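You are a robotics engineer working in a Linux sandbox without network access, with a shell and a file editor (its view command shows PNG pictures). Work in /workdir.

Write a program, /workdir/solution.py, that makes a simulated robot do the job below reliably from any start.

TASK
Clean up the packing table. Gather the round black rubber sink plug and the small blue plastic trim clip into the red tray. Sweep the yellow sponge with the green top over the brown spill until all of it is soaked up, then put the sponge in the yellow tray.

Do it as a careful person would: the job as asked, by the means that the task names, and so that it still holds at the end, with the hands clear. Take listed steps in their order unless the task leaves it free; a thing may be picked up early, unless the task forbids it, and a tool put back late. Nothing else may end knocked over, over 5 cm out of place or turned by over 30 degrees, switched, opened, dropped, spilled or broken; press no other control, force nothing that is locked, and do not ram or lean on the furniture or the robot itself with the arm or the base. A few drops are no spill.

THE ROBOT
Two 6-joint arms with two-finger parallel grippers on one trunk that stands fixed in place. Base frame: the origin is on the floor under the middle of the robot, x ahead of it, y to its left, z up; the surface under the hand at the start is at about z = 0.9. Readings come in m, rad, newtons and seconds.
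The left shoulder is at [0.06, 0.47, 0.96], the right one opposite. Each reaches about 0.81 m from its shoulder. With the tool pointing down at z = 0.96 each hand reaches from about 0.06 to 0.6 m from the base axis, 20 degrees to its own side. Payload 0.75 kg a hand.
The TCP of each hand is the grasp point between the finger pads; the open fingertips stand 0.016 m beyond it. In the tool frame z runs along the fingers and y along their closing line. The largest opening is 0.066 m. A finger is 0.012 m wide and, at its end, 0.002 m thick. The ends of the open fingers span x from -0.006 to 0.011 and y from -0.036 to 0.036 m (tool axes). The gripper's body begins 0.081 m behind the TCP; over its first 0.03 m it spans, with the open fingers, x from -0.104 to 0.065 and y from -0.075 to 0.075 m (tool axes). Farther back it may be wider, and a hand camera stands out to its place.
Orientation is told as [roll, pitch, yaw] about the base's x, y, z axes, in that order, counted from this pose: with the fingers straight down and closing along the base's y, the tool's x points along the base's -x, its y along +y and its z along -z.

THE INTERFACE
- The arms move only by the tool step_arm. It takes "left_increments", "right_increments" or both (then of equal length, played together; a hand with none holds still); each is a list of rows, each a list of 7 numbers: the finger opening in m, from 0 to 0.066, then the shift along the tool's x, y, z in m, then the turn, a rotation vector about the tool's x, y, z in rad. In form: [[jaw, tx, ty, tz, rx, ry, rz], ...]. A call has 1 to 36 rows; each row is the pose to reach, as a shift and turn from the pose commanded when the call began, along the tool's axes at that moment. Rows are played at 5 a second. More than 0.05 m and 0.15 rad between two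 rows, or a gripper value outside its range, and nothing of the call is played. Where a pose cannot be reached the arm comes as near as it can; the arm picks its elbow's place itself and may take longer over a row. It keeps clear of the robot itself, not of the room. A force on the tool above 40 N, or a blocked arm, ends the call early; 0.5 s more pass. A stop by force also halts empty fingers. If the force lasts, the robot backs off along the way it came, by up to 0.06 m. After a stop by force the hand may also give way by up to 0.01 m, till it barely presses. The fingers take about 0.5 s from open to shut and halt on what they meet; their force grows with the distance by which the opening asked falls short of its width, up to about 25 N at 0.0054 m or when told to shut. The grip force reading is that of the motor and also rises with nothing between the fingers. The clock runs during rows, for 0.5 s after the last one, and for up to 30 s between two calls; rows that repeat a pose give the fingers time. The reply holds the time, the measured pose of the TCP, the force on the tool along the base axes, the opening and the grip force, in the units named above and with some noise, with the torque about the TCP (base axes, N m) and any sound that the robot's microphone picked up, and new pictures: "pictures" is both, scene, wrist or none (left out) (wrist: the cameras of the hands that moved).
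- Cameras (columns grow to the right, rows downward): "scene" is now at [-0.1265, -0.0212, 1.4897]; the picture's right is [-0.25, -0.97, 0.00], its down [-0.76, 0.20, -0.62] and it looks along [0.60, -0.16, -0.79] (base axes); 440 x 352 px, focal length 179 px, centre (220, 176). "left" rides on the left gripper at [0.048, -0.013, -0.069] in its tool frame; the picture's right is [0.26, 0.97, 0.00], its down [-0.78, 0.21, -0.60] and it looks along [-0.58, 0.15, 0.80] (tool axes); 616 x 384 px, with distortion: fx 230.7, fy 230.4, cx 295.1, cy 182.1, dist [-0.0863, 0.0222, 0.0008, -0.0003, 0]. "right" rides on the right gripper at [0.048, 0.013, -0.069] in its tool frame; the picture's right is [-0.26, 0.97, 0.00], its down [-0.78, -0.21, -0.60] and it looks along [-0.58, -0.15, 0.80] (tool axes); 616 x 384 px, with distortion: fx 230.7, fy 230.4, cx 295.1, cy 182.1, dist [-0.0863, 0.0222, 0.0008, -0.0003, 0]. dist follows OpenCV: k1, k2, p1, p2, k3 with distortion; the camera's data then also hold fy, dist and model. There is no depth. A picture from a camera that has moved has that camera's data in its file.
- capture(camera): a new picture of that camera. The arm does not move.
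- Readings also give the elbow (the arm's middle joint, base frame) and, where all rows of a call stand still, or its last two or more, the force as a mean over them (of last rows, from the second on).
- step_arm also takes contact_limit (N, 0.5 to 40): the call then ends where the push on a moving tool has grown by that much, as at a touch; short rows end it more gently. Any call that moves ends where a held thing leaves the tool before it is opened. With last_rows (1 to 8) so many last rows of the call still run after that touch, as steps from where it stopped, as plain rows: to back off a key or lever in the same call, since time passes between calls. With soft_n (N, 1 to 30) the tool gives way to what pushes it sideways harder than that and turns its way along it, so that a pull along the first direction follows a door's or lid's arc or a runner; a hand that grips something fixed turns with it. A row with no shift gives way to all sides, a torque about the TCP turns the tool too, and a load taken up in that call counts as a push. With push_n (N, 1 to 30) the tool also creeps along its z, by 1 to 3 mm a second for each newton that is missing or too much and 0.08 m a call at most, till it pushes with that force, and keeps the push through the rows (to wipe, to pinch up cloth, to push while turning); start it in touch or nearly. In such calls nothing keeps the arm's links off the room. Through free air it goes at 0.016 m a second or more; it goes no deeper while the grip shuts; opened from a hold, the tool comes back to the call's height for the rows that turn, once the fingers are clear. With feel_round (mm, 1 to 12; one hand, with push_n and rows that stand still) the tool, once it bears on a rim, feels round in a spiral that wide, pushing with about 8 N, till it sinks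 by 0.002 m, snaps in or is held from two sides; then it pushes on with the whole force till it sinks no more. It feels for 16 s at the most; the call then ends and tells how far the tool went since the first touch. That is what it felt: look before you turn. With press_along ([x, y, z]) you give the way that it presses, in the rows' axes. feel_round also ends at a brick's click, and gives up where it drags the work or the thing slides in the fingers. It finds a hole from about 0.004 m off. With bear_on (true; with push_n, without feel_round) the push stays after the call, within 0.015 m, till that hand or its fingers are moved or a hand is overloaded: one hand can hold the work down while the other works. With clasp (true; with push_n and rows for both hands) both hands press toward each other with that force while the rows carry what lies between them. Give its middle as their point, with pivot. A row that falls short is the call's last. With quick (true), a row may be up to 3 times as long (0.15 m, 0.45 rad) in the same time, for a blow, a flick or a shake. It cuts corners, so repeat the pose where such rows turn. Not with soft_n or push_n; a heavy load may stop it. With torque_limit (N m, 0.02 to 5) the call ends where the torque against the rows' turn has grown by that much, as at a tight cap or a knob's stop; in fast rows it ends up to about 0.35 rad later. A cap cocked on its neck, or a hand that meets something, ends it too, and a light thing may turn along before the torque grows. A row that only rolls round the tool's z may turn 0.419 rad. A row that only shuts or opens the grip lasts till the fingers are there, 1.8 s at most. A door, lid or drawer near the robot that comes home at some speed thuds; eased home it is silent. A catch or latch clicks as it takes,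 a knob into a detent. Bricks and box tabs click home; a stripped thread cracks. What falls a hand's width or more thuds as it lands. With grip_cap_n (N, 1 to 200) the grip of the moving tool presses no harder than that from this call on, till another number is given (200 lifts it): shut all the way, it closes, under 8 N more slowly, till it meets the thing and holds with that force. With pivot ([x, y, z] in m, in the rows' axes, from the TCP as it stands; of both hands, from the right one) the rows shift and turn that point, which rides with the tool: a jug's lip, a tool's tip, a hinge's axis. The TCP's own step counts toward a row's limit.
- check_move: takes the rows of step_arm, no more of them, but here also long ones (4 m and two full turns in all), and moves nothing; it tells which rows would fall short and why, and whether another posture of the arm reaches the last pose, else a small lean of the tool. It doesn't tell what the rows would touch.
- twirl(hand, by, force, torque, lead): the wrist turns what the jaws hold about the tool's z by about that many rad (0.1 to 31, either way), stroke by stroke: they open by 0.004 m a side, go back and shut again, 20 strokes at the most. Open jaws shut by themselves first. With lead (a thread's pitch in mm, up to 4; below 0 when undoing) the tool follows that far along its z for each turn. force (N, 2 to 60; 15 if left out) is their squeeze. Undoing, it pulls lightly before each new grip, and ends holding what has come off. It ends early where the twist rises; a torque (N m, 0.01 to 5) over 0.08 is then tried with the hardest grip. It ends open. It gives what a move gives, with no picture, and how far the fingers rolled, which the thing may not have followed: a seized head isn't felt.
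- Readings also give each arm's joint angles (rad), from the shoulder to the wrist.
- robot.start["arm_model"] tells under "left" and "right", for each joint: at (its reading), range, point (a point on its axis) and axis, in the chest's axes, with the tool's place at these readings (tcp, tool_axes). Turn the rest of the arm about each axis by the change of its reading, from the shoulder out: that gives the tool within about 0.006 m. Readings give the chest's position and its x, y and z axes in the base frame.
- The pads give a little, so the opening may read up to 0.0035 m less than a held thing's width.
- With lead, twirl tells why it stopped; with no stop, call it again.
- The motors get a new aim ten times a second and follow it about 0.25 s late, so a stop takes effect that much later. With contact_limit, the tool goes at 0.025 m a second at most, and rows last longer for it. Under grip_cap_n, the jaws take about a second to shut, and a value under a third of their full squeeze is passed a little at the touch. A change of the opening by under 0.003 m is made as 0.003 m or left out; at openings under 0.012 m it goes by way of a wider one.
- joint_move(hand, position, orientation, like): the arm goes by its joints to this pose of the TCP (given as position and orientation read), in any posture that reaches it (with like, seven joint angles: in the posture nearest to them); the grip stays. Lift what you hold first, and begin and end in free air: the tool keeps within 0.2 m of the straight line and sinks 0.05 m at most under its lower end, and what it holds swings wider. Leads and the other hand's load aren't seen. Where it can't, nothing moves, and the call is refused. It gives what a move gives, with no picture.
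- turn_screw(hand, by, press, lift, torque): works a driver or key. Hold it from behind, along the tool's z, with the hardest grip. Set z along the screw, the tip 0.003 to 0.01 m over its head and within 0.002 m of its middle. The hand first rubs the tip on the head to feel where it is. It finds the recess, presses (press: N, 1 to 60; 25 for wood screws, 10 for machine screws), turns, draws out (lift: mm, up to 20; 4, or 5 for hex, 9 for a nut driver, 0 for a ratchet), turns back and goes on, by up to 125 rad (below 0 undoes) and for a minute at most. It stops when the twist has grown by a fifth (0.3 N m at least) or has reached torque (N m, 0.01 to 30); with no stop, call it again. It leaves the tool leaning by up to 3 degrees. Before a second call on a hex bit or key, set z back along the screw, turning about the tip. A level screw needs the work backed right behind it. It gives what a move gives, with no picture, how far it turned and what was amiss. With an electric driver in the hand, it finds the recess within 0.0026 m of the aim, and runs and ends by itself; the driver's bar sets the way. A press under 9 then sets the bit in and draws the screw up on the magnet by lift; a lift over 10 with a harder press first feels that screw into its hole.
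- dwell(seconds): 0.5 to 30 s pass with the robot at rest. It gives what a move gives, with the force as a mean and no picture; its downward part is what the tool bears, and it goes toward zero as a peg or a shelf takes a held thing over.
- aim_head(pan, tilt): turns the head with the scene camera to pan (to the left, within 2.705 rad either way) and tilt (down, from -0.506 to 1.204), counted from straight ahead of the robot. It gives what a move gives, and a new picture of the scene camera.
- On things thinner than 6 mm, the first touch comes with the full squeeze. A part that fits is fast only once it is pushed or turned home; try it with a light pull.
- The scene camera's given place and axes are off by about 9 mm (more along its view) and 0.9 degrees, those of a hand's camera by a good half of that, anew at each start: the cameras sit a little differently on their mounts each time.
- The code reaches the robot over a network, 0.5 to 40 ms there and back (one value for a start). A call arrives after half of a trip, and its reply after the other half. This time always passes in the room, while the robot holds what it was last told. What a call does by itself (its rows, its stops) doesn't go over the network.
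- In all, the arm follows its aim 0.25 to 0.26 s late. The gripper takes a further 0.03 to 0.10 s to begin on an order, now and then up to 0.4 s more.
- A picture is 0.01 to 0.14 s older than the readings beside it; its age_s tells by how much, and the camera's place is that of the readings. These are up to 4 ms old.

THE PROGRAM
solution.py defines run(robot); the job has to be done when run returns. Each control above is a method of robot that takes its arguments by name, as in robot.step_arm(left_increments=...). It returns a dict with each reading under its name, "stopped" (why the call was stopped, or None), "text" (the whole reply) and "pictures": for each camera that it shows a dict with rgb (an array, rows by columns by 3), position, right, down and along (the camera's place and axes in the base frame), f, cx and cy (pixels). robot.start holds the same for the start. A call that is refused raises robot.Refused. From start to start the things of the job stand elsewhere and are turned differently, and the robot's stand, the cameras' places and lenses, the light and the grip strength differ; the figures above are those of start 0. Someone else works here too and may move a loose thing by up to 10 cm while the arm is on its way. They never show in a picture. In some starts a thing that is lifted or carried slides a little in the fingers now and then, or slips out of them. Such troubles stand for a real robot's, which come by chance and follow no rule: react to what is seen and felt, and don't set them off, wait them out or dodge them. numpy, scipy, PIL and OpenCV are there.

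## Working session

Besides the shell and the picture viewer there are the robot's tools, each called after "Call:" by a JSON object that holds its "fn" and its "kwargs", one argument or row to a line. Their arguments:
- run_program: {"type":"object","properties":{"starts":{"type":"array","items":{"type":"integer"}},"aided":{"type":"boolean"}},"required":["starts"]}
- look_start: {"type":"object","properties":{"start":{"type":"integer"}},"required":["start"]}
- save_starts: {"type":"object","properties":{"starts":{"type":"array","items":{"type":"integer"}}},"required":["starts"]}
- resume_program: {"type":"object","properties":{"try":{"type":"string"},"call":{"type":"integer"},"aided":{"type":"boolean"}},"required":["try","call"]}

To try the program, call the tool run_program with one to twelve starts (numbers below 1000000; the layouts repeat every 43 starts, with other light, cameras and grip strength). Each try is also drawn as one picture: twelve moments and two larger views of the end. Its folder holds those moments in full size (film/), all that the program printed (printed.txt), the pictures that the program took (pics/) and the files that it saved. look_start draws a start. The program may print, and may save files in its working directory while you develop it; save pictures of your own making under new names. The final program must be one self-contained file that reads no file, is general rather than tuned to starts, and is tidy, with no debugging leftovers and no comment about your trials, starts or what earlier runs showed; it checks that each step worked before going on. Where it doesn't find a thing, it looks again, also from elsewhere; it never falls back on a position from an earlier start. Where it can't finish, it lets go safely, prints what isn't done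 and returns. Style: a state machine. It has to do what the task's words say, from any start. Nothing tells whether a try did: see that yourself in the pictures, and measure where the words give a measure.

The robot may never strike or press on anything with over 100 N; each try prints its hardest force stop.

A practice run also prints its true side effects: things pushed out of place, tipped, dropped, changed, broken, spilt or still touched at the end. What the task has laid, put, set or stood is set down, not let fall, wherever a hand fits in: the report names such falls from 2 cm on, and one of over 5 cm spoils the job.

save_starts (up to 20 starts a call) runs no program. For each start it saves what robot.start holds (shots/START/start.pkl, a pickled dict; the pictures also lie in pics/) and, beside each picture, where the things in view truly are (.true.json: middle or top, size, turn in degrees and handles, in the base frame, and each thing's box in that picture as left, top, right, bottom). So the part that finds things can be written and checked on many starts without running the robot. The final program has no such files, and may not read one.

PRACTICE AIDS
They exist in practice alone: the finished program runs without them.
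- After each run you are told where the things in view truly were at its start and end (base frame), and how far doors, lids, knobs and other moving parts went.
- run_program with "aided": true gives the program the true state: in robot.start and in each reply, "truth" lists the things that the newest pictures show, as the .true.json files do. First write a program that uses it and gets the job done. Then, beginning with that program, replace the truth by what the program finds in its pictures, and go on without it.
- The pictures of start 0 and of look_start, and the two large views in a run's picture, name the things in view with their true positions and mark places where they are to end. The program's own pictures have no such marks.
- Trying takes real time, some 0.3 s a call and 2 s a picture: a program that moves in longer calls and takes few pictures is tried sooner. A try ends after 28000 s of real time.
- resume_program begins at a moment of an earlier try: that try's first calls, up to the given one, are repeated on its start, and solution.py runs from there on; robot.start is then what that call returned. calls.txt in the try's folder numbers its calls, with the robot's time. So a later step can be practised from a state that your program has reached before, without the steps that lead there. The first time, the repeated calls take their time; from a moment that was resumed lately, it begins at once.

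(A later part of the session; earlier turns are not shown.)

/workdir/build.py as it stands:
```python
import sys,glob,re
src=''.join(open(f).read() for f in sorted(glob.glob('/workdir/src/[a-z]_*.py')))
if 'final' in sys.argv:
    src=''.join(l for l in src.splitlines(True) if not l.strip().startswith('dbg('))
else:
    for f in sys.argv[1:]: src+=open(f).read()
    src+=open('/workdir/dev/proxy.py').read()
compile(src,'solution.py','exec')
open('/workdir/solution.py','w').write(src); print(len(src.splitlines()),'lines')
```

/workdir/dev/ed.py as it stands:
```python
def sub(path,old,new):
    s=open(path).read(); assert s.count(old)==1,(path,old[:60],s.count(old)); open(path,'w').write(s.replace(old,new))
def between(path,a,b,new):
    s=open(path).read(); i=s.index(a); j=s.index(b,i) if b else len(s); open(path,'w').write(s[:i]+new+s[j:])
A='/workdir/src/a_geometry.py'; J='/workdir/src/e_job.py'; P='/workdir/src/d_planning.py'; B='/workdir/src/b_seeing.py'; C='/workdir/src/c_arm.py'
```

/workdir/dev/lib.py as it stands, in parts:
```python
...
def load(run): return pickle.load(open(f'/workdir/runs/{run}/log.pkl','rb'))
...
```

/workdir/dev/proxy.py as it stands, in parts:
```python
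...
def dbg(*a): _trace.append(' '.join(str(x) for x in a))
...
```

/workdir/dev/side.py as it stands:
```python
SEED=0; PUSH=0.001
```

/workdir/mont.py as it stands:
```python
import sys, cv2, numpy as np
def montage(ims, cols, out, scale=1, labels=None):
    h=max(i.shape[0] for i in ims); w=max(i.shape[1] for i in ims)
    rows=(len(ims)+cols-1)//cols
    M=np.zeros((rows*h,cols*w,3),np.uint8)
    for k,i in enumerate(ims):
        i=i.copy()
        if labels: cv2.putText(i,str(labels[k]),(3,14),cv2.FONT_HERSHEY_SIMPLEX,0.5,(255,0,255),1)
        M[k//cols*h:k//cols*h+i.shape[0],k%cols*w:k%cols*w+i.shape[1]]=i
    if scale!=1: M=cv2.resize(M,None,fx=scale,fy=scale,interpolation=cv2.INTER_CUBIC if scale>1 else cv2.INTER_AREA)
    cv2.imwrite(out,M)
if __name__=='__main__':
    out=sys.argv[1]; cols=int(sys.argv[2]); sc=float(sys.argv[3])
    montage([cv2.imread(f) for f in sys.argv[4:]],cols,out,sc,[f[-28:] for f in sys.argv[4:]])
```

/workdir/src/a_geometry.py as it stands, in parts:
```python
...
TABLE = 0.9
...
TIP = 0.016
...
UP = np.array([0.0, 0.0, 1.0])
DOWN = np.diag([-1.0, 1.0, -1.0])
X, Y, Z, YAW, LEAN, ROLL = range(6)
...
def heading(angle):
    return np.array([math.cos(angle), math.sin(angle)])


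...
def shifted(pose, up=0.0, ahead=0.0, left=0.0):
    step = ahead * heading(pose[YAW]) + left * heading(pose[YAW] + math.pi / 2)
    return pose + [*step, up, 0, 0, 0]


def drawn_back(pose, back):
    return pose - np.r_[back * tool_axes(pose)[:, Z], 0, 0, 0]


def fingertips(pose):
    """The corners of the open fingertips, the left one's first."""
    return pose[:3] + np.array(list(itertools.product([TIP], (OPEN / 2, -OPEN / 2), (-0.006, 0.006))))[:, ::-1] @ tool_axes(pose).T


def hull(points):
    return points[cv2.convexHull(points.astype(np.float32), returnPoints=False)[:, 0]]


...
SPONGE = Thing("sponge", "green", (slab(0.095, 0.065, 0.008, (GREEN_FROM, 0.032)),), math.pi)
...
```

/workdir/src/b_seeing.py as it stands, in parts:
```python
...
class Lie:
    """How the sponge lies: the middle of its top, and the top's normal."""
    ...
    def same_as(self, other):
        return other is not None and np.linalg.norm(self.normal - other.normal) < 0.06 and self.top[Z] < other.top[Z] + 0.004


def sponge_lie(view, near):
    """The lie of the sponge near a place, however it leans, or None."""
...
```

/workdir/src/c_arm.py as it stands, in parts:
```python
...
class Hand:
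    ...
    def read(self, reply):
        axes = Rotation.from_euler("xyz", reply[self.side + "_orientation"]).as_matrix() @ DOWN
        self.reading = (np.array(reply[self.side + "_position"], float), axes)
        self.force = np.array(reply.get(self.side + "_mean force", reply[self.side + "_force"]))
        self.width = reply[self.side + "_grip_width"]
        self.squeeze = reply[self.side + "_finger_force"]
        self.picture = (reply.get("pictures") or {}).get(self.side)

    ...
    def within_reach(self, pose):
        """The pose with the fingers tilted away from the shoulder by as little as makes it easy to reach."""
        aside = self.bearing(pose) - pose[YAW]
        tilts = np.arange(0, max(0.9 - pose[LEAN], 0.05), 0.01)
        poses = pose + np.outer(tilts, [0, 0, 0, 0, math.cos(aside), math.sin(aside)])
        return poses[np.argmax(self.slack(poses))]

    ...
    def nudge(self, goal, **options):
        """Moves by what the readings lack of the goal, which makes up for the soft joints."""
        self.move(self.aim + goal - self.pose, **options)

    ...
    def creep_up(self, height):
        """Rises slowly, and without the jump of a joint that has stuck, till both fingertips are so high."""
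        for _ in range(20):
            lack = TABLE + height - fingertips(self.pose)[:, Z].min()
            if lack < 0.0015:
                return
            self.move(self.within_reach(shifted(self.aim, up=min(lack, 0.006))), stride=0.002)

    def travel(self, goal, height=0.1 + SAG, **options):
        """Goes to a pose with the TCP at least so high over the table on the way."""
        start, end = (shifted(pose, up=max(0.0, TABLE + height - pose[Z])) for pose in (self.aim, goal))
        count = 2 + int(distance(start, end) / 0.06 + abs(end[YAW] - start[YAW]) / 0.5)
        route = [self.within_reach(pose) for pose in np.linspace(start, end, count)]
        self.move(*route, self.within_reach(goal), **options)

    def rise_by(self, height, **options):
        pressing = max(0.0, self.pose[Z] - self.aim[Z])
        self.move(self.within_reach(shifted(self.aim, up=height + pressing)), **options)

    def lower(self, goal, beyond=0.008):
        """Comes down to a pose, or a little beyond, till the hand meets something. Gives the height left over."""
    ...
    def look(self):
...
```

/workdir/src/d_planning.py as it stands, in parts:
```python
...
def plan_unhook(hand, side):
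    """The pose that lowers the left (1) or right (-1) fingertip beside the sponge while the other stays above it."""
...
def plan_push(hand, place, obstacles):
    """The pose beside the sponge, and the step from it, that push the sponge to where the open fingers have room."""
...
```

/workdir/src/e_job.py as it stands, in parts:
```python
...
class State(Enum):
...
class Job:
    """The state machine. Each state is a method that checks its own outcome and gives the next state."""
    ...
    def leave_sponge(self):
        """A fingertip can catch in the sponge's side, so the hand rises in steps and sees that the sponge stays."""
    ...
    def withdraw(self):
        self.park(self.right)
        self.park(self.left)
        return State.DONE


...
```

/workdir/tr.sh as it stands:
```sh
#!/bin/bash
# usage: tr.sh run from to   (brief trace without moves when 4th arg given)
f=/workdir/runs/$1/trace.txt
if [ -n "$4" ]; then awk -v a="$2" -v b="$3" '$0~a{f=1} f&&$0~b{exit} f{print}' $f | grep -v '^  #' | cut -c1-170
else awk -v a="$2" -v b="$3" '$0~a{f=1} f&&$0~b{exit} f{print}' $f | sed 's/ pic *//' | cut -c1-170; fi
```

```bash
cd /workdir; for s in 4 6 3 1; do echo == $s; ./tr.sh 033_start$s 'STATE LEAVE' 'STATE WITHDRAW' | grep -v '  fit ' | grep -E 'STATE|lie|TRUE' ; done
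```

```text
== 4
STATE LEAVE_SPONGE
    lie [ 0.6241 -0.2059  0.941 ] [-0.0341  0.0142] tilt 2.1
    TRUE [ 0.616 -0.205  0.921  0.938]
    lie [ 0.619  -0.2035  0.9423] [-0.0629  0.0129] tilt 3.7
    TRUE [ 0.618 -0.207  0.927  0.949]
    lie [ 0.6197 -0.2031  0.9475] [-0.173   0.1367] tilt 12.7
STATE UNHOOK_SPONGE
STATE LEAVE_SPONGE
    lie [ 0.6368 -0.2396  0.9503] [ 0.2196 -0.1824] tilt 16.6
    TRUE [ 0.623 -0.21   0.952  0.974]
    lie [ 0.6283 -0.2123  0.9741] [ 0.0229 -0.1381] tilt 8.0
STATE UNHOOK_SPONGE
STATE LEAVE_SPONGE
    lie [ 0.6065 -0.2027  0.9487] [-0.1857  0.3296] tilt 22.2
    TRUE [ 0.604 -0.205  0.954  0.98 ]
    lie [ 0.6047 -0.2028  0.9706] [-0.2307  0.319 ] tilt 23.2
STATE UNHOOK_SPONGE
STATE LEAVE_SPONGE
    lie [ 0.615  -0.2258  0.9701] [0.1454 0.0098] tilt 8.4
    TRUE [ 0.607 -0.224  0.959  0.993]
STATE UNHOOK_SPONGE
STATE LEAVE_SPONGE
    lie [ 0.6162 -0.2148  0.9411] [-0.0315 -0.0095] tilt 1.9
    TRUE [ 0.612 -0.215  0.922  0.94 ]
    lie [ 0.6168 -0.2138  0.9432] [ 0.0315 -0.0559] tilt 3.7
    TRUE [ 0.61  -0.213  0.92   0.936]
    lie [ 0.6144 -0.2118  0.941 ] [-0.0353 -0.0175] tilt 2.3
STATE FIND_SPONGE
    lie [ 0.6148 -0.2124  0.938 ] [-0.0293 -0.0436] tilt 3.0
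== 6
STATE LEAVE_SPONGE
    lie [ 0.6017 -0.0804  0.9382] [-0.0251  0.0011] tilt 1.4
    TRUE [ 0.594 -0.072  0.934  0.961]
    lie [ 0.5998 -0.0706  0.9508] [0.0545 0.246 ] tilt 14.6
STATE UNHOOK_SPONGE
STATE LEAVE_SPONGE
    lie [ 0.6018 -0.0812  0.9453] [ 0.0866 -0.106 ] tilt 7.9
    TRUE [ 0.596 -0.08   0.936  0.967]
    lie [ 0.6091 -0.0789  0.9483] [0.3542 0.082 ] tilt 21.3
STATE UNHOOK_SPONGE
STATE LEAVE_SPONGE
    lie [ 0.5947 -0.0819  0.942 ] [-0.0713  0.27  ] tilt 16.2
    TRUE [ 0.591 -0.085  0.92   0.936]
    lie [ 0.5957 -0.0897  0.9354] [-0.0069  0.0155] tilt 1.0
    TRUE [ 0.591 -0.085  0.92   0.936]
    lie [ 0.596  -0.0897  0.9356] [-0.0078  0.0141] tilt 0.9
STATE FIND_SPONGE
    lie [ 0.5951 -0.0822  0.9379] [-0.032   0.0005] tilt 1.8
== 3
STATE LEAVE_SPONGE
    lie [ 0.6217 -0.129   0.94  ] [ 0.0054 -0.0052] tilt 0.4
    TRUE [ 0.621 -0.136  0.922  0.939]
    lie [ 0.6241 -0.1332  0.9419] [ 0.0354 -0.0666] tilt 4.3
    TRUE [ 0.622 -0.132  0.931  0.954]
    lie [ 0.627  -0.1316  0.9504] [ 0.142  -0.2488] tilt 16.6
STATE UNHOOK_SPONGE
STATE LEAVE_SPONGE
    lie [ 0.6081 -0.1089  0.9488] [-0.2657  0.4687] tilt 32.6
    TRUE [ 0.625 -0.142  0.92   0.936]
    lie [ 0.6262 -0.1367  0.9399] [ 0.0044 -0.0087] tilt 0.6
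    TRUE [ 0.625 -0.142  0.92   0.936]
    lie [ 0.6263 -0.1363  0.9399] [ 0.0065 -0.0089] tilt 0.6
STATE FIND_SPONGE
    lie [ 0.6285 -0.1382  0.9385] [-0.0084  0.0175] tilt 1.1
== 1
STATE LEAVE_SPONGE
    lie [ 0.6282 -0.1493  0.936 ] [-0.0164 -0.0007] tilt 0.9
    TRUE [ 0.623 -0.147  0.93   0.955]
    lie [ 0.626  -0.1408  0.9439] [-0.0533  0.253 ] tilt 15.0
STATE UNHOOK_SPONGE
STATE LEAVE_SPONGE
    lie [ 0.6345 -0.1568  0.9404] [ 0.2028 -0.3057] tilt 21.5
    TRUE [ 0.625 -0.152  0.92   0.936]
    lie [ 0.6285 -0.1496  0.934 ] [-0.0324  0.0014] tilt 1.9
    TRUE [ 0.625 -0.152  0.92   0.936]
    lie [ 0.6291 -0.1499  0.9337] [-0.0322 -0.0062] tilt 1.9
STATE FIND_SPONGE
    lie [ 0.627  -0.1477  0.9338] [0.001  0.0006] tilt 0.1
```

```bash
cd /workdir; cat > dev/lv.py <<'EOF'
import sys; exec(open('/workdir/dev/lib.py').read())
run=sys.argv[1]; log=load(run); lo,hi=int(sys.argv[2]),int(sys.argv[3])
for i in range(lo,min(hi+1,len(log))):
    n,k,r=log[i]
    if 'right_increments' not in k: continue
    t=[t for t in r.get('truth',[]) if t['name']=='sponge']
    p=np.array(r['right_position']); ax=Rotation.from_euler('xyz',r['right_orientation']).as_matrix()@DOWN
    tl,tr=(p+ax@[0,s*0.033,TIP] for s in (1,-1))
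    print(i,len(k['right_increments']),'L',np.round(1000*(tl-[0,0,.9])).astype(int),'R',np.round(1000*(tr-[0,0,.9])).astype(int),r['right_orientation'],'ff',r['right_finger_force'],'Fz',r['right_force'][2],t and (t[0]['centre'],t[0]['top_z']),'pic' if r.get('pictures') else '')
EOF
grep -n 'STATE\|#' runs/033_start4/trace.txt | grep -A1 'STATE \(LEAVE\|UNHOOK\)' | cut -c1-30 | tr '\n' ' '; echo; python3 dev/lv.py 033_start4 52 100
```

```text
115:STATE LEAVE_SPONGE 116:  #37 r t=60.3 n=1 p=[0.61 -- 137:STATE UNHOOK_SPONGE 138:  #50 r t=79.2 n=8 p=[0.62 -- 141:STATE LEAVE_SPONGE 142:  #53 r t=83.5 n=1 p=[0.62 -- 159:STATE UNHOOK_SPONGE 160:  #65 r t=101.8 n=8 p=[0.6 -- 163:STATE LEAVE_SPONGE 164:  #68 r t=104.9 n=1 p=[0.6 -- 176:STATE UNHOOK_SPONGE 177:  #75 r t=115.3 n=7 p=[0.6 -- 180:STATE LEAVE_SPONGE 181:  #78 r t=119.3 n=1 p=[0.6 -- 192:STATE UNHOOK_SPONGE 193:  #86 r t=131.5 n=8 p=[0.6 -- 198:STATE LEAVE_SPONGE 199:  #91 r t=136.1 n=1 p=[0.6 
52 3 L [ 610 -181   38] R [ 652 -228   19] [0.337, -0.457, 0.583] ff 0.2 Fz 1.6 ([0.624, -0.21, 0.926], 0.954) 
53 1 L [ 610 -181   37] R [ 652 -228   18] [0.338, -0.454, 0.581] ff 0.3 Fz 0.7 ([0.623, -0.21, 0.926], 0.952) pic
54 5 L [ 610 -180   32] R [ 652 -227   13] [0.341, -0.475, 0.573] ff 0.0 Fz 10.9 ([0.623, -0.211, 0.924], 0.944) 
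55 5 L [ 610 -180   32] R [ 652 -227   13] [0.339, -0.482, 0.574] ff 0.5 Fz -1.6 ([0.623, -0.211, 0.924], 0.944) 
56 5 L [ 609 -180   32] R [ 651 -227   13] [0.339, -0.484, 0.574] ff 0.1 Fz -0.9 ([0.622, -0.211, 0.924], 0.944) 
57 5 L [ 607 -180   36] R [ 649 -227   16] [0.347, -0.473, 0.569] ff 0.7 Fz -7.0 ([0.62, -0.211, 0.926], 0.947) 
58 5 L [ 607 -180   36] R [ 648 -227   16] [0.349, -0.471, 0.567] ff 0.6 Fz -7.6 ([0.619, -0.211, 0.927], 0.948) 
59 5 L [ 607 -180   39] R [ 649 -227   19] [0.346, -0.475, 0.569] ff 0.2 Fz -8.9 ([0.62, -0.211, 0.929], 0.95) 
60 5 L [ 608 -180   43] R [ 650 -227   23] [0.344, -0.48, 0.564] ff 0.2 Fz -7.3 ([0.621, -0.211, 0.934], 0.954) 
61 5 L [ 609 -180   51] R [ 651 -227   31] [0.342, -0.496, 0.565] ff 0.1 Fz -4.8 ([0.622, -0.21, 0.941], 0.962) 
62 5 L [ 608 -180   55] R [ 651 -226   35] [0.343, -0.501, 0.567] ff 0.3 Fz -6.9 ([0.621, -0.21, 0.945], 0.966) 
63 3 L [ 610 -180   61] R [ 653 -226   42] [0.338, -0.518, 0.564] ff 0.5 Fz 1.6 ([0.623, -0.21, 0.952], 0.973) 
64 1 L [ 610 -180   61] R [ 653 -226   42] [0.338, -0.518, 0.564] ff 0.0 Fz 1.1 ([0.623, -0.21, 0.952], 0.974) pic
65 8 L [ 608 -179   25] R [ 635 -237   40] [-0.262, -0.524, 0.565] ff 0.3 Fz -0.5 ([0.611, -0.209, 0.939], 0.965) 
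66 3 L [ 605 -176   24] R [ 633 -234   39] [-0.256, -0.522, 0.567] ff 0.0 Fz -0.1 ([0.609, -0.206, 0.938], 0.964) 
67 3 L [ 602 -175   19] R [ 629 -234   33] [-0.251, -0.515, 0.562] ff 0.5 Fz -0.1 ([0.606, -0.206, 0.932], 0.96) 
68 1 L [ 602 -175   19] R [ 629 -234   33] [-0.251, -0.515, 0.562] ff 0.3 Fz -0.7 ([0.606, -0.206, 0.932], 0.96) pic
69 5 L [ 600 -175   20] R [ 627 -234   35] [-0.253, -0.508, 0.562] ff 0.2 Fz -7.8 ([0.604, -0.206, 0.934], 0.961) 
70 5 L [ 600 -175   25] R [ 627 -233   39] [-0.251, -0.506, 0.56] ff 0.2 Fz -8.5 ([0.604, -0.206, 0.938], 0.964) 
71 5 L [ 599 -176   30] R [ 626 -234   44] [-0.253, -0.505, 0.562] ff 0.2 Fz -9.7 ([0.603, -0.206, 0.943], 0.969) 
72 5 L [ 600 -175   37] R [ 627 -233   52] [-0.253, -0.506, 0.563] ff 0.8 Fz -8.3 ([0.604, -0.206, 0.951], 0.977) 
73 3 L [ 600 -175   40] R [ 628 -233   55] [-0.253, -0.504, 0.564] ff 0.5 Fz -8.9 ([0.604, -0.206, 0.954], 0.98) 
74 1 L [ 600 -175   41] R [ 628 -233   55] [-0.253, -0.506, 0.564] ff 0.5 Fz -8.3 ([0.604, -0.205, 0.954], 0.98) pic
75 7 L [ 585 -186   66] R [ 628 -232   47] [0.339, -0.548, 0.567] ff 0.9 Fz -3.9 ([0.598, -0.216, 0.956], 0.979) 
76 8 L [ 588 -187   39] R [ 631 -234   20] [0.347, -0.508, 0.564] ff 0.3 Fz -2.0 ([0.602, -0.218, 0.937], 0.97) 
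77 3 L [ 593 -191   38] R [ 636 -237   18] [0.347, -0.508, 0.564] ff 0.1 Fz -2.4 ([0.607, -0.222, 0.936], 0.969) 
78 1 L [ 594 -191   38] R [ 636 -238   18] [0.347, -0.508, 0.564] ff 0.1 Fz -0.2 ([0.607, -0.222, 0.936], 0.969) pic
79 5 L [ 593 -192   39] R [ 635 -238   19] [0.351, -0.503, 0.564] ff 0.1 Fz -4.4 ([0.606, -0.223, 0.937], 0.971) 
80 5 L [ 593 -192   42] R [ 635 -238   22] [0.356, -0.497, 0.56] ff 0.2 Fz -5.7 ([0.606, -0.223, 0.94], 0.974) 
81 5 L [ 594 -192   48] R [ 636 -238   28] [0.354, -0.498, 0.558] ff 0.4 Fz -4.8 ([0.607, -0.223, 0.946], 0.979) 
82 5 L [ 593 -192   51] R [ 635 -238   30] [0.358, -0.491, 0.558] ff 0.2 Fz -6.3 ([0.606, -0.223, 0.948], 0.982) 
83 5 L [ 593 -192   55] R [ 635 -238   35] [0.358, -0.491, 0.558] ff 0.1 Fz -6.9 ([0.607, -0.223, 0.953], 0.987) 
84 4 L [ 594 -192   61] R [ 636 -239   41] [0.356, -0.487, 0.56] ff 0.1 Fz -5.1 ([0.607, -0.224, 0.959], 0.993) 
85 1 L [ 594 -192   61] R [ 636 -239   41] [0.354, -0.487, 0.56] ff 0.6 Fz -5.4 ([0.607, -0.224, 0.959], 0.993) pic
86 8 L [ 594 -192   39] R [ 650 -228   37] [0.04, -0.464, 0.982] ff 0.1 Fz -1.3 ([0.616, -0.217, 0.948], 0.985) 
87 2 L [ 594 -192   19] R [ 650 -227   17] [0.042, -0.448, 0.988] ff 0.1 Fz 6.6 ([0.617, -0.218, 0.932], 0.96) 
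88 2 L [ 592 -191   14] R [ 648 -226   12] [0.044, -0.443, 0.993] ff 0.0 Fz 5.5 ([0.613, -0.216, 0.924], 0.944) 
89 2 L [ 593 -192   13] R [ 648 -227   11] [0.041, -0.44, 0.988] ff 0.1 Fz 7.8 ([0.613, -0.216, 0.92], 0.936) 
90 2 L [ 590 -192   15] R [ 646 -227   12] [0.049, -0.433, 0.988] ff 0.0 Fz -4.2 ([0.613, -0.216, 0.92], 0.936) 
91 1 L [ 591 -192   15] R [ 646 -227   12] [0.047, -0.433, 0.988] ff 0.1 Fz -4.0 ([0.613, -0.216, 0.92], 0.936) pic
92 5 L [ 590 -192   18] R [ 645 -227   15] [0.054, -0.43, 0.984] ff 0.1 Fz -4.3 ([0.612, -0.215, 0.92], 0.936) 
93 5 L [ 589 -192   20] R [ 644 -227   16] [0.059, -0.426, 0.983] ff 0.1 Fz -5.1 ([0.612, -0.215, 0.92], 0.936) 
94 5 L [ 591 -192   25] R [ 647 -227   21] [0.051, -0.433, 0.984] ff 0.2 Fz 4.6 ([0.613, -0.216, 0.92], 0.936) 
95 5 L [ 590 -192   24] R [ 646 -227   21] [0.056, -0.429, 0.983] ff 0.0 Fz -6.0 ([0.613, -0.215, 0.92], 0.936) 
96 5 L [ 590 -192   25] R [ 646 -227   22] [0.056, -0.429, 0.979] ff 0.1 Fz -6.8 ([0.613, -0.215, 0.92], 0.936) 
97 5 L [ 590 -192   26] R [ 645 -227   23] [0.059, -0.429, 0.974] ff 0.1 Fz -7.1 ([0.613, -0.215, 0.92], 0.936) 
98 5 L [ 590 -192   33] R [ 646 -227   30] [0.056, -0.436, 0.977] ff 0.0 Fz -0.7 ([0.612, -0.215, 0.92], 0.936) 
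99 5 L [ 591 -191   38] R [ 646 -227   34] [0.056, -0.44, 0.969] ff 0.0 Fz -9.3 ([0.612, -0.215, 0.92], 0.936) 
100 4 L [ 592 -191   44] R [ 647 -227   41] [0.044, -0.452, 0.976] ff 0.1 Fz -6.8 ([0.612, -0.215, 0.922], 0.939) 
```

```bash
cd /workdir; cat > /tmp/e.py <<'EOF'
exec(open('/workdir/dev/ed.py').read())
between(C,'    def creep_up(self, height):','    def travel(self, goal','')
between(A,'def fingertips(pose):','def hull(points):','')
between(P,'def plan_unhook(','def plan_push(','')
between(J,'    def leave_sponge(self):','    def withdraw(self):','''    def leave_sponge(self):
        """A fingertip can catch in the sponge's side, so the hand creeps up and sees that the sponge stays behind."""
        hand = self.right
        resting = sponge_lie(hand.look(), hand.places[SPONGE]) or Lie(np.r_[self.stowed[:Z], TABLE + 0.037], UP)
        for _ in range(25):
            hand.move(hand.within_reach(shifted(hand.aim, up=0.006)), stride=0.002, look=True)
            self.lie = sponge_lie(hand.look(), hand.places[SPONGE])
            if self.lie is not None and self.lie.lifted_from(resting):
                return State.UNHOOK_SPONGE
            if drawn_back(hand.pose, -TIP)[Z] > resting.top[Z] + 0.02:
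                break
        if self.lie is None:
            return State.UNHOOK_SPONGE
        self.stowed = None
        hand.rise_by(0.04)
        return State.FIND_SPONGE

    def unhook_sponge(self):
        """Takes the sponge back down, and eases off the finger on the side that came up."""
        hand = self.right
        hand.lower(self.stowed, beyond=0.003)
        if self.lie is not None:
            side = -np.sign(self.lie.normal[:2] @ heading(self.stowed[YAW] + math.pi / 2))
            eased = shifted(hand.pose, left=0.0015 * side)
            hand.nudge(eased)
            hand.nudge(eased, look=True)
        return State.LEAVE_SPONGE

''')
between(B,'    def same_as(self, other):','\n\ndef sponge_lie','''    def lifted_from(self, resting):
        raised = self.top[Z] - resting.top[Z]
        return raised > 0.008 or (raised > 0.001 and np.linalg.norm(self.normal - resting.normal) > 0.09)
''')
EOF
python3 /tmp/e.py
cat > dev/exp13.py <<'EOF'

def run(robot):
    job=Job(robot); job.goals=[SPONGE]; R=job.right
    rng=np.random.default_rng(int(robot.start['left_position'][0]*1e4)+SEED); s=rng.choice([-1,1])
    def tru(): return np.array([t['centre']+[t['top_z']] for t in robot.log[-1][2]['truth'] if t['name']=='sponge'][0])
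    plain=R.move
    def move(*wp,**k):
        mine=k.get('stride')==0.002
        if mine and job.visits[State.LEAVE_SPONGE]<=FORCED: wp=[shifted(wp[0],left=PUSH*s)]
        plain(*wp,**k)
        if mine: dbg('    TRUE',tru()); print('%d'%round(1000*(tru()[3]-0.936)),end=' ')
    R.move=move
    un=job.unhook_sponge
    def unhook(): r=un(); print('| U%d'%round(1000*(tru()[3]-0.936)),end=' '); return r
    job.unhook_sponge=unhook
    job.run()
EOF
echo "SEED=0; PUSH=0.001; FORCED=1" > dev/side.py; python3 build.py dev/side.py dev/exp13.py
```

```text
1307 lines
```

Call:
{"fn": "run_program", "kwargs": {
  "starts": [43,1,3,4,6,8,10,11],
  "aided": true
}}

```text
start 43: the program ran to its end; ended at 127 s after 76 calls; force stops 0; side effects: none; picture: runs/034_start43/film.png
truly, at the start (base frame, m): parts tray middle [0.317, 0.02, 0.92], turned 177.0 degrees; sink plug middle [0.507, 0.098, 0.91], turned 132.0 degrees; sponge middle [0.404, -0.312, 0.916]; parts tray middle [0.637, -0.13, 0.915], turned -99.0 degrees; brake pad box middle [0.38, -0.45, 0.937], turned -86.0 degrees
truly, at the end (base frame, m): trim clip middle [0.487, 0.243, 0.909], turned -3.0 degrees; parts tray middle [0.317, 0.02, 0.92], turned 177.0 degrees; sink plug middle [0.507, 0.098, 0.91], turned 132.0 degrees; sponge middle [0.625, -0.027, 0.92]; parts tray middle [0.625, -0.029, 0.915], turned -100.0 degrees; brake pad box middle [0.38, -0.45, 0.937], turned -86.0 degrees; fuel filter box middle [0.38, -0.63, 0.97], turned -98.0 degrees
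truly, parts that move: top packing table drawer slides from 0 (shut) to 336 (open) mm: 0 at the start, 0 to 0 on the way, 0 at the end; scanner clear key slides from 0 (shut) to 4 (open) mm: -0 at the start, -0 to -0 on the way, -0 at the end; second packing table drawer slides from 0 (shut) to 336 (open) mm: 0 at the start, 0 to 0 on the way, 0 at the end
FIND_TRAY: the yellow tray is not where it was
0 0 0 0 0 0 1 3 2 0 0 0 The job is done.

start 1: the program ran to its end; ended at 119 s after 71 calls; force stops 0; side effects: none; picture: runs/034_start1/film.png
truly, at the start (base frame, m): trim clip middle [0.464, 0.32, 0.909], turned -179.0 degrees; parts tray middle [0.539, 0.078, 0.92], turned 39.0 degrees; sink plug middle [0.496, 0.253, 0.91], turned -90.0 degrees; sponge middle [0.421, -0.244, 0.916]; parts tray middle [0.622, -0.154, 0.915], turned -99.0 degrees; brake pad box middle [0.43, -0.4, 0.937], turned -86.0 degrees
truly, at the end (base frame, m): trim clip middle [0.464, 0.32, 0.909], turned -179.0 degrees; parts tray middle [0.539, 0.078, 0.92], turned 39.0 degrees; sink plug middle [0.496, 0.253, 0.91], turned -90.0 degrees; sponge middle [0.624, -0.141, 0.92]; parts tray middle [0.622, -0.154, 0.915], turned -99.0 degrees; fuel filter box middle [0.43, -0.58, 0.97], turned -98.0 degrees; brake pad box middle [0.43, -0.4, 0.937], turned -86.0 degrees; parts tray middle [0.42, -0.8, 0.93], turned -90.0 degrees
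truly, parts that move: top packing table drawer slides from 0 (shut) to 336 (open) mm: 0 at the start, 0 to 0 on the way, 0 at the end; second packing table drawer slides from 0 (shut) to 336 (open) mm: 0 at the start, 0 to 0 on the way, 0 at the end
0 0 0 0 0 0 3 1 0 0 0 0 The job is done.

start 3: the program ran to its end; ended at 149 s after 93 calls; force stops 0; side effects: none; picture: runs/034_start3/film.png
truly, at the start (base frame, m): trim clip middle [0.403, 0.346, 0.909], turned 179.0 degrees; parts tray middle [0.426, 0.131, 0.92], turned -27.0 degrees; sink plug middle [0.665, 0.199, 0.91], turned -20.0 degrees; sponge middle [0.319, -0.189, 0.916]; parts tray middle [0.617, -0.133, 0.915], turned -152.0 degrees; brake pad box middle [0.38, -0.4, 0.937], turned -86.0 degrees
truly, at the end (base frame, m): trim clip middle [0.403, 0.346, 0.909], turned 179.0 degrees; parts tray middle [0.426, 0.131, 0.92], turned -27.0 degrees; sink plug middle [0.665, 0.199, 0.91], turned -20.0 degrees; sponge middle [0.575, -0.152, 0.92]; parts tray middle [0.568, -0.153, 0.915], turned -151.0 degrees; fuel filter box middle [0.38, -0.58, 0.97], turned -98.0 degrees; brake pad box middle [0.38, -0.4, 0.937], turned -86.0 degrees; parts tray middle [0.37, -0.8, 0.93], turned -90.0 degrees
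truly, parts that move: top packing table drawer slides from 0 (shut) to 336 (open) mm: 0 at the start, 0 to 0 on the way, 0 at the end; second packing table drawer slides from 0 (shut) to 336 (open) mm: 0 at the start, 0 to 0 on the way, 0 at the end; scanner clear key slides from 0 (shut) to 4 (open) mm: -0 at the start, -0 to -0 on the way, -0 at the end
FIND_TRAY: the yellow tray is not where it was
0 0 0 1 1 0 2 5 14 | U0 0 0 0 0 0 0 0 0 1 7 | U0 0 0 0 0 0 0 0 0 0 0 0 0 The job is done.

start 4: the program ran to its end; ended at 94 s after 54 calls; force stops 0; side effects: none; picture: runs/034_start4/film.png
truly, at the start (base frame, m): trim clip middle [0.366, 0.077, 0.909], turned -149.0 degrees; parts tray middle [0.538, -0.014, 0.92], turned 8.0 degrees; sink plug middle [0.579, 0.187, 0.91], turned 46.0 degrees; sponge middle [0.353, -0.273, 0.916]; parts tray middle [0.619, -0.206, 0.915], turned -33.0 degrees; brake pad box middle [0.43, -0.45, 0.937], turned -86.0 degrees
truly, at the end (base frame, m): trim clip middle [0.366, 0.077, 0.909], turned -149.0 degrees; parts tray middle [0.538, -0.014, 0.92], turned 8.0 degrees; sink plug middle [0.579, 0.187, 0.91], turned 46.0 degrees; sponge middle [0.615, -0.203, 0.92]; parts tray middle [0.619, -0.206, 0.915], turned -33.0 degrees; brake pad box middle [0.43, -0.45, 0.937], turned -86.0 degrees; fuel filter box middle [0.43, -0.63, 0.97], turned -98.0 degrees
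truly, parts that move: top packing table drawer slides from 0 (shut) to 336 (open) mm: 0 at the start, 0 to 0 on the way, 0 at the end; second packing table drawer slides from 0 (shut) to 336 (open) mm: 0 at the start, 0 to 0 on the way, 0 at the end; scanner clear key slides from 0 (shut) to 4 (open) mm: -0 at the start, -0 to -0 on the way, -0 at the end
0 0 0 0 0 1 0 0 0 0 0 The job is done.

start 6: the program ran to its end; ended at 120 s after 74 calls; force stops 0; side effects: none; picture: runs/034_start6/film.png
truly, at the start (base frame, m): trim clip middle [0.384, 0.262, 0.909], turned 12.0 degrees; parts tray middle [0.349, 0.16, 0.92], turned 175.0 degrees; sink plug middle [0.578, 0.256, 0.91], turned -68.0 degrees; sponge middle [0.388, -0.161, 0.916]; parts tray middle [0.596, -0.08, 0.915], turned -93.0 degrees; brake pad box middle [0.38, -0.35, 0.937], turned -86.0 degrees
truly, at the end (base frame, m): trim clip middle [0.384, 0.262, 0.909], turned 12.0 degrees; parts tray middle [0.349, 0.16, 0.92], turned 175.0 degrees; sink plug middle [0.578, 0.256, 0.91], turned -68.0 degrees; sponge middle [0.598, -0.079, 0.92]; parts tray middle [0.595, -0.081, 0.915], turned -93.0 degrees; fuel filter box middle [0.38, -0.53, 0.97], turned -98.0 degrees; brake pad box middle [0.38, -0.35, 0.937], turned -86.0 degrees; parts tray middle [0.37, -0.75, 0.93], turned -90.0 degrees
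truly, parts that move: top packing table drawer slides from 0 (shut) to 336 (open) mm: 0 at the start, 0 to 0 on the way, 0 at the end; second packing table drawer slides from 0 (shut) to 336 (open) mm: 0 at the start, 0 to 0 on the way, 0 at the end; scanner clear key slides from 0 (shut) to 4 (open) mm: -0 at the start, -0 to -0 on the way, -0 at the end
0 0 0 0 0 0 4 | U0 0 0 0 0 0 0 0 0 0 0 0 0 0 The job is done.

start 8: the program ran to its end; ended at 140 s after 84 calls; force stops 0; side effects: none; picture: runs/034_start8/film.png
truly, at the start (base frame, m): trim clip middle [0.497, 0.209, 0.909], turned 7.0 degrees; parts tray middle [0.476, 0.081, 0.92], turned -38.0 degrees; sink plug middle [0.665, 0.185, 0.91], turned 162.0 degrees; sponge middle [0.413, -0.248, 0.916]; parts tray middle [0.596, -0.099, 0.915], turned -81.0 degrees; brake pad box middle [0.43, -0.4, 0.937], turned -86.0 degrees
truly, at the end (base frame, m): trim clip middle [0.497, 0.209, 0.909], turned 7.0 degrees; parts tray middle [0.476, 0.081, 0.92], turned -38.0 degrees; sink plug middle [0.665, 0.185, 0.91], turned 162.0 degrees; sponge middle [0.599, -0.095, 0.92]; parts tray middle [0.596, -0.099, 0.915], turned -81.0 degrees; fuel filter box middle [0.43, -0.58, 0.97], turned -98.0 degrees; brake pad box middle [0.43, -0.4, 0.937], turned -86.0 degrees; parts tray middle [0.42, -0.8, 0.93], turned -90.0 degrees
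truly, parts that move: top packing table drawer slides from 0 (shut) to 336 (open) mm: 0 at the start, 0 to 0 on the way, 0 at the end; second packing table drawer slides from 0 (shut) to 336 (open) mm: 0 at the start, 0 to 0 on the way, 0 at the end
0 0 0 1 0 0 1 | U0 0 0 0 0 0 0 0 0 0 0 The job is done.

start 10: the program ran to its end; ended at 296 s after 200 calls; force stops 0; side effects: wash sponge tipped; picture: runs/034_start10/film.png
truly, at the start (base frame, m): trim clip middle [0.369, 0.324, 0.909], turned -165.0 degrees; parts tray middle [0.449, 0.218, 0.92], turned 36.0 degrees; sink plug middle [0.631, 0.24, 0.91], turned -68.0 degrees; sponge middle [0.409, -0.198, 0.916]; parts tray middle [0.568, -0.135, 0.915], turned -38.0 degrees; brake pad box middle [0.43, -0.35, 0.937], turned -86.0 degrees
truly, at the end (base frame, m): trim clip middle [0.369, 0.324, 0.909], turned -165.0 degrees; parts tray middle [0.449, 0.218, 0.92], turned 36.0 degrees; sink plug middle [0.631, 0.24, 0.91], turned -68.0 degrees; sponge middle [0.557, -0.124, 0.937]; parts tray middle [0.576, -0.141, 0.915], turned -38.0 degrees; fuel filter box middle [0.43, -0.53, 0.97], turned -98.0 degrees; brake pad box middle [0.43, -0.35, 0.937], turned -86.0 degrees; parts tray middle [0.42, -0.75, 0.93], turned -90.0 degrees
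truly, parts that move: top packing table drawer slides from 0 (shut) to 336 (open) mm: 0 at the start, 0 to 0 on the way, 0 at the end; scanner clear key slides from 0 (shut) to 4 (open) mm: -0 at the start, -0 to -0 on the way, -0 at the end; second packing table drawer slides from 0 (shut) to 336 (open) mm: 0 at the start, 0 to 0 on the way, 0 at the end
0 1 1 0 0 0 2 7 | U0 0 4 9 | U0 0 0 0 0 0 0 0 2 12 | U0 0 2 0 0 0 0 0 0 3 6 | U0 0 1 0 0 0 0 0 0 2 11 | U33 33 33 33 33 33 33 33 33 33 33 33 33 | U33 33 33 33 33 33 33 33 33 33 33 33 | U33 33 33 33 33 33 33 33 33 33 33 33 33 | U33 Not done: putting away the sponge

start 11: the program ran to its end; ended at 98 s after 57 calls; force stops 0; side effects: none; picture: runs/034_start11/film.png
truly, at the start (base frame, m): trim clip middle [0.481, 0.203, 0.909], turned 24.0 degrees; parts tray middle [0.45, 0.096, 0.92], turned 90.0 degrees; sink plug middle [0.66, 0.209, 0.91], turned -61.0 degrees; sponge middle [0.403, -0.212, 0.916]; parts tray middle [0.553, -0.172, 0.915], turned -75.0 degrees; brake pad box middle [0.43, -0.4, 0.937], turned -86.0 degrees
truly, at the end (base frame, m): trim clip middle [0.481, 0.203, 0.909], turned 24.0 degrees; parts tray middle [0.45, 0.096, 0.92], turned 90.0 degrees; sink plug middle [0.66, 0.209, 0.91], turned -61.0 degrees; sponge middle [0.553, -0.175, 0.92]; parts tray middle [0.553, -0.172, 0.915], turned -75.0 degrees; fuel filter box middle [0.43, -0.58, 0.97], turned -98.0 degrees; brake pad box middle [0.43, -0.4, 0.937], turned -86.0 degrees; parts tray middle [0.42, -0.8, 0.93], turned -90.0 degrees
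truly, parts that move: top packing table drawer slides from 0 (shut) to 336 (open) mm: 0 at the start, 0 to 0 on the way, 0 at the end; second packing table drawer slides from 0 (shut) to 336 (open) mm: 0 at the start, 0 to 0 on the way, 0 at the end
0 0 0 3 9 | U0 0 0 0 0 0 0 0 0 0 The job is done.
```

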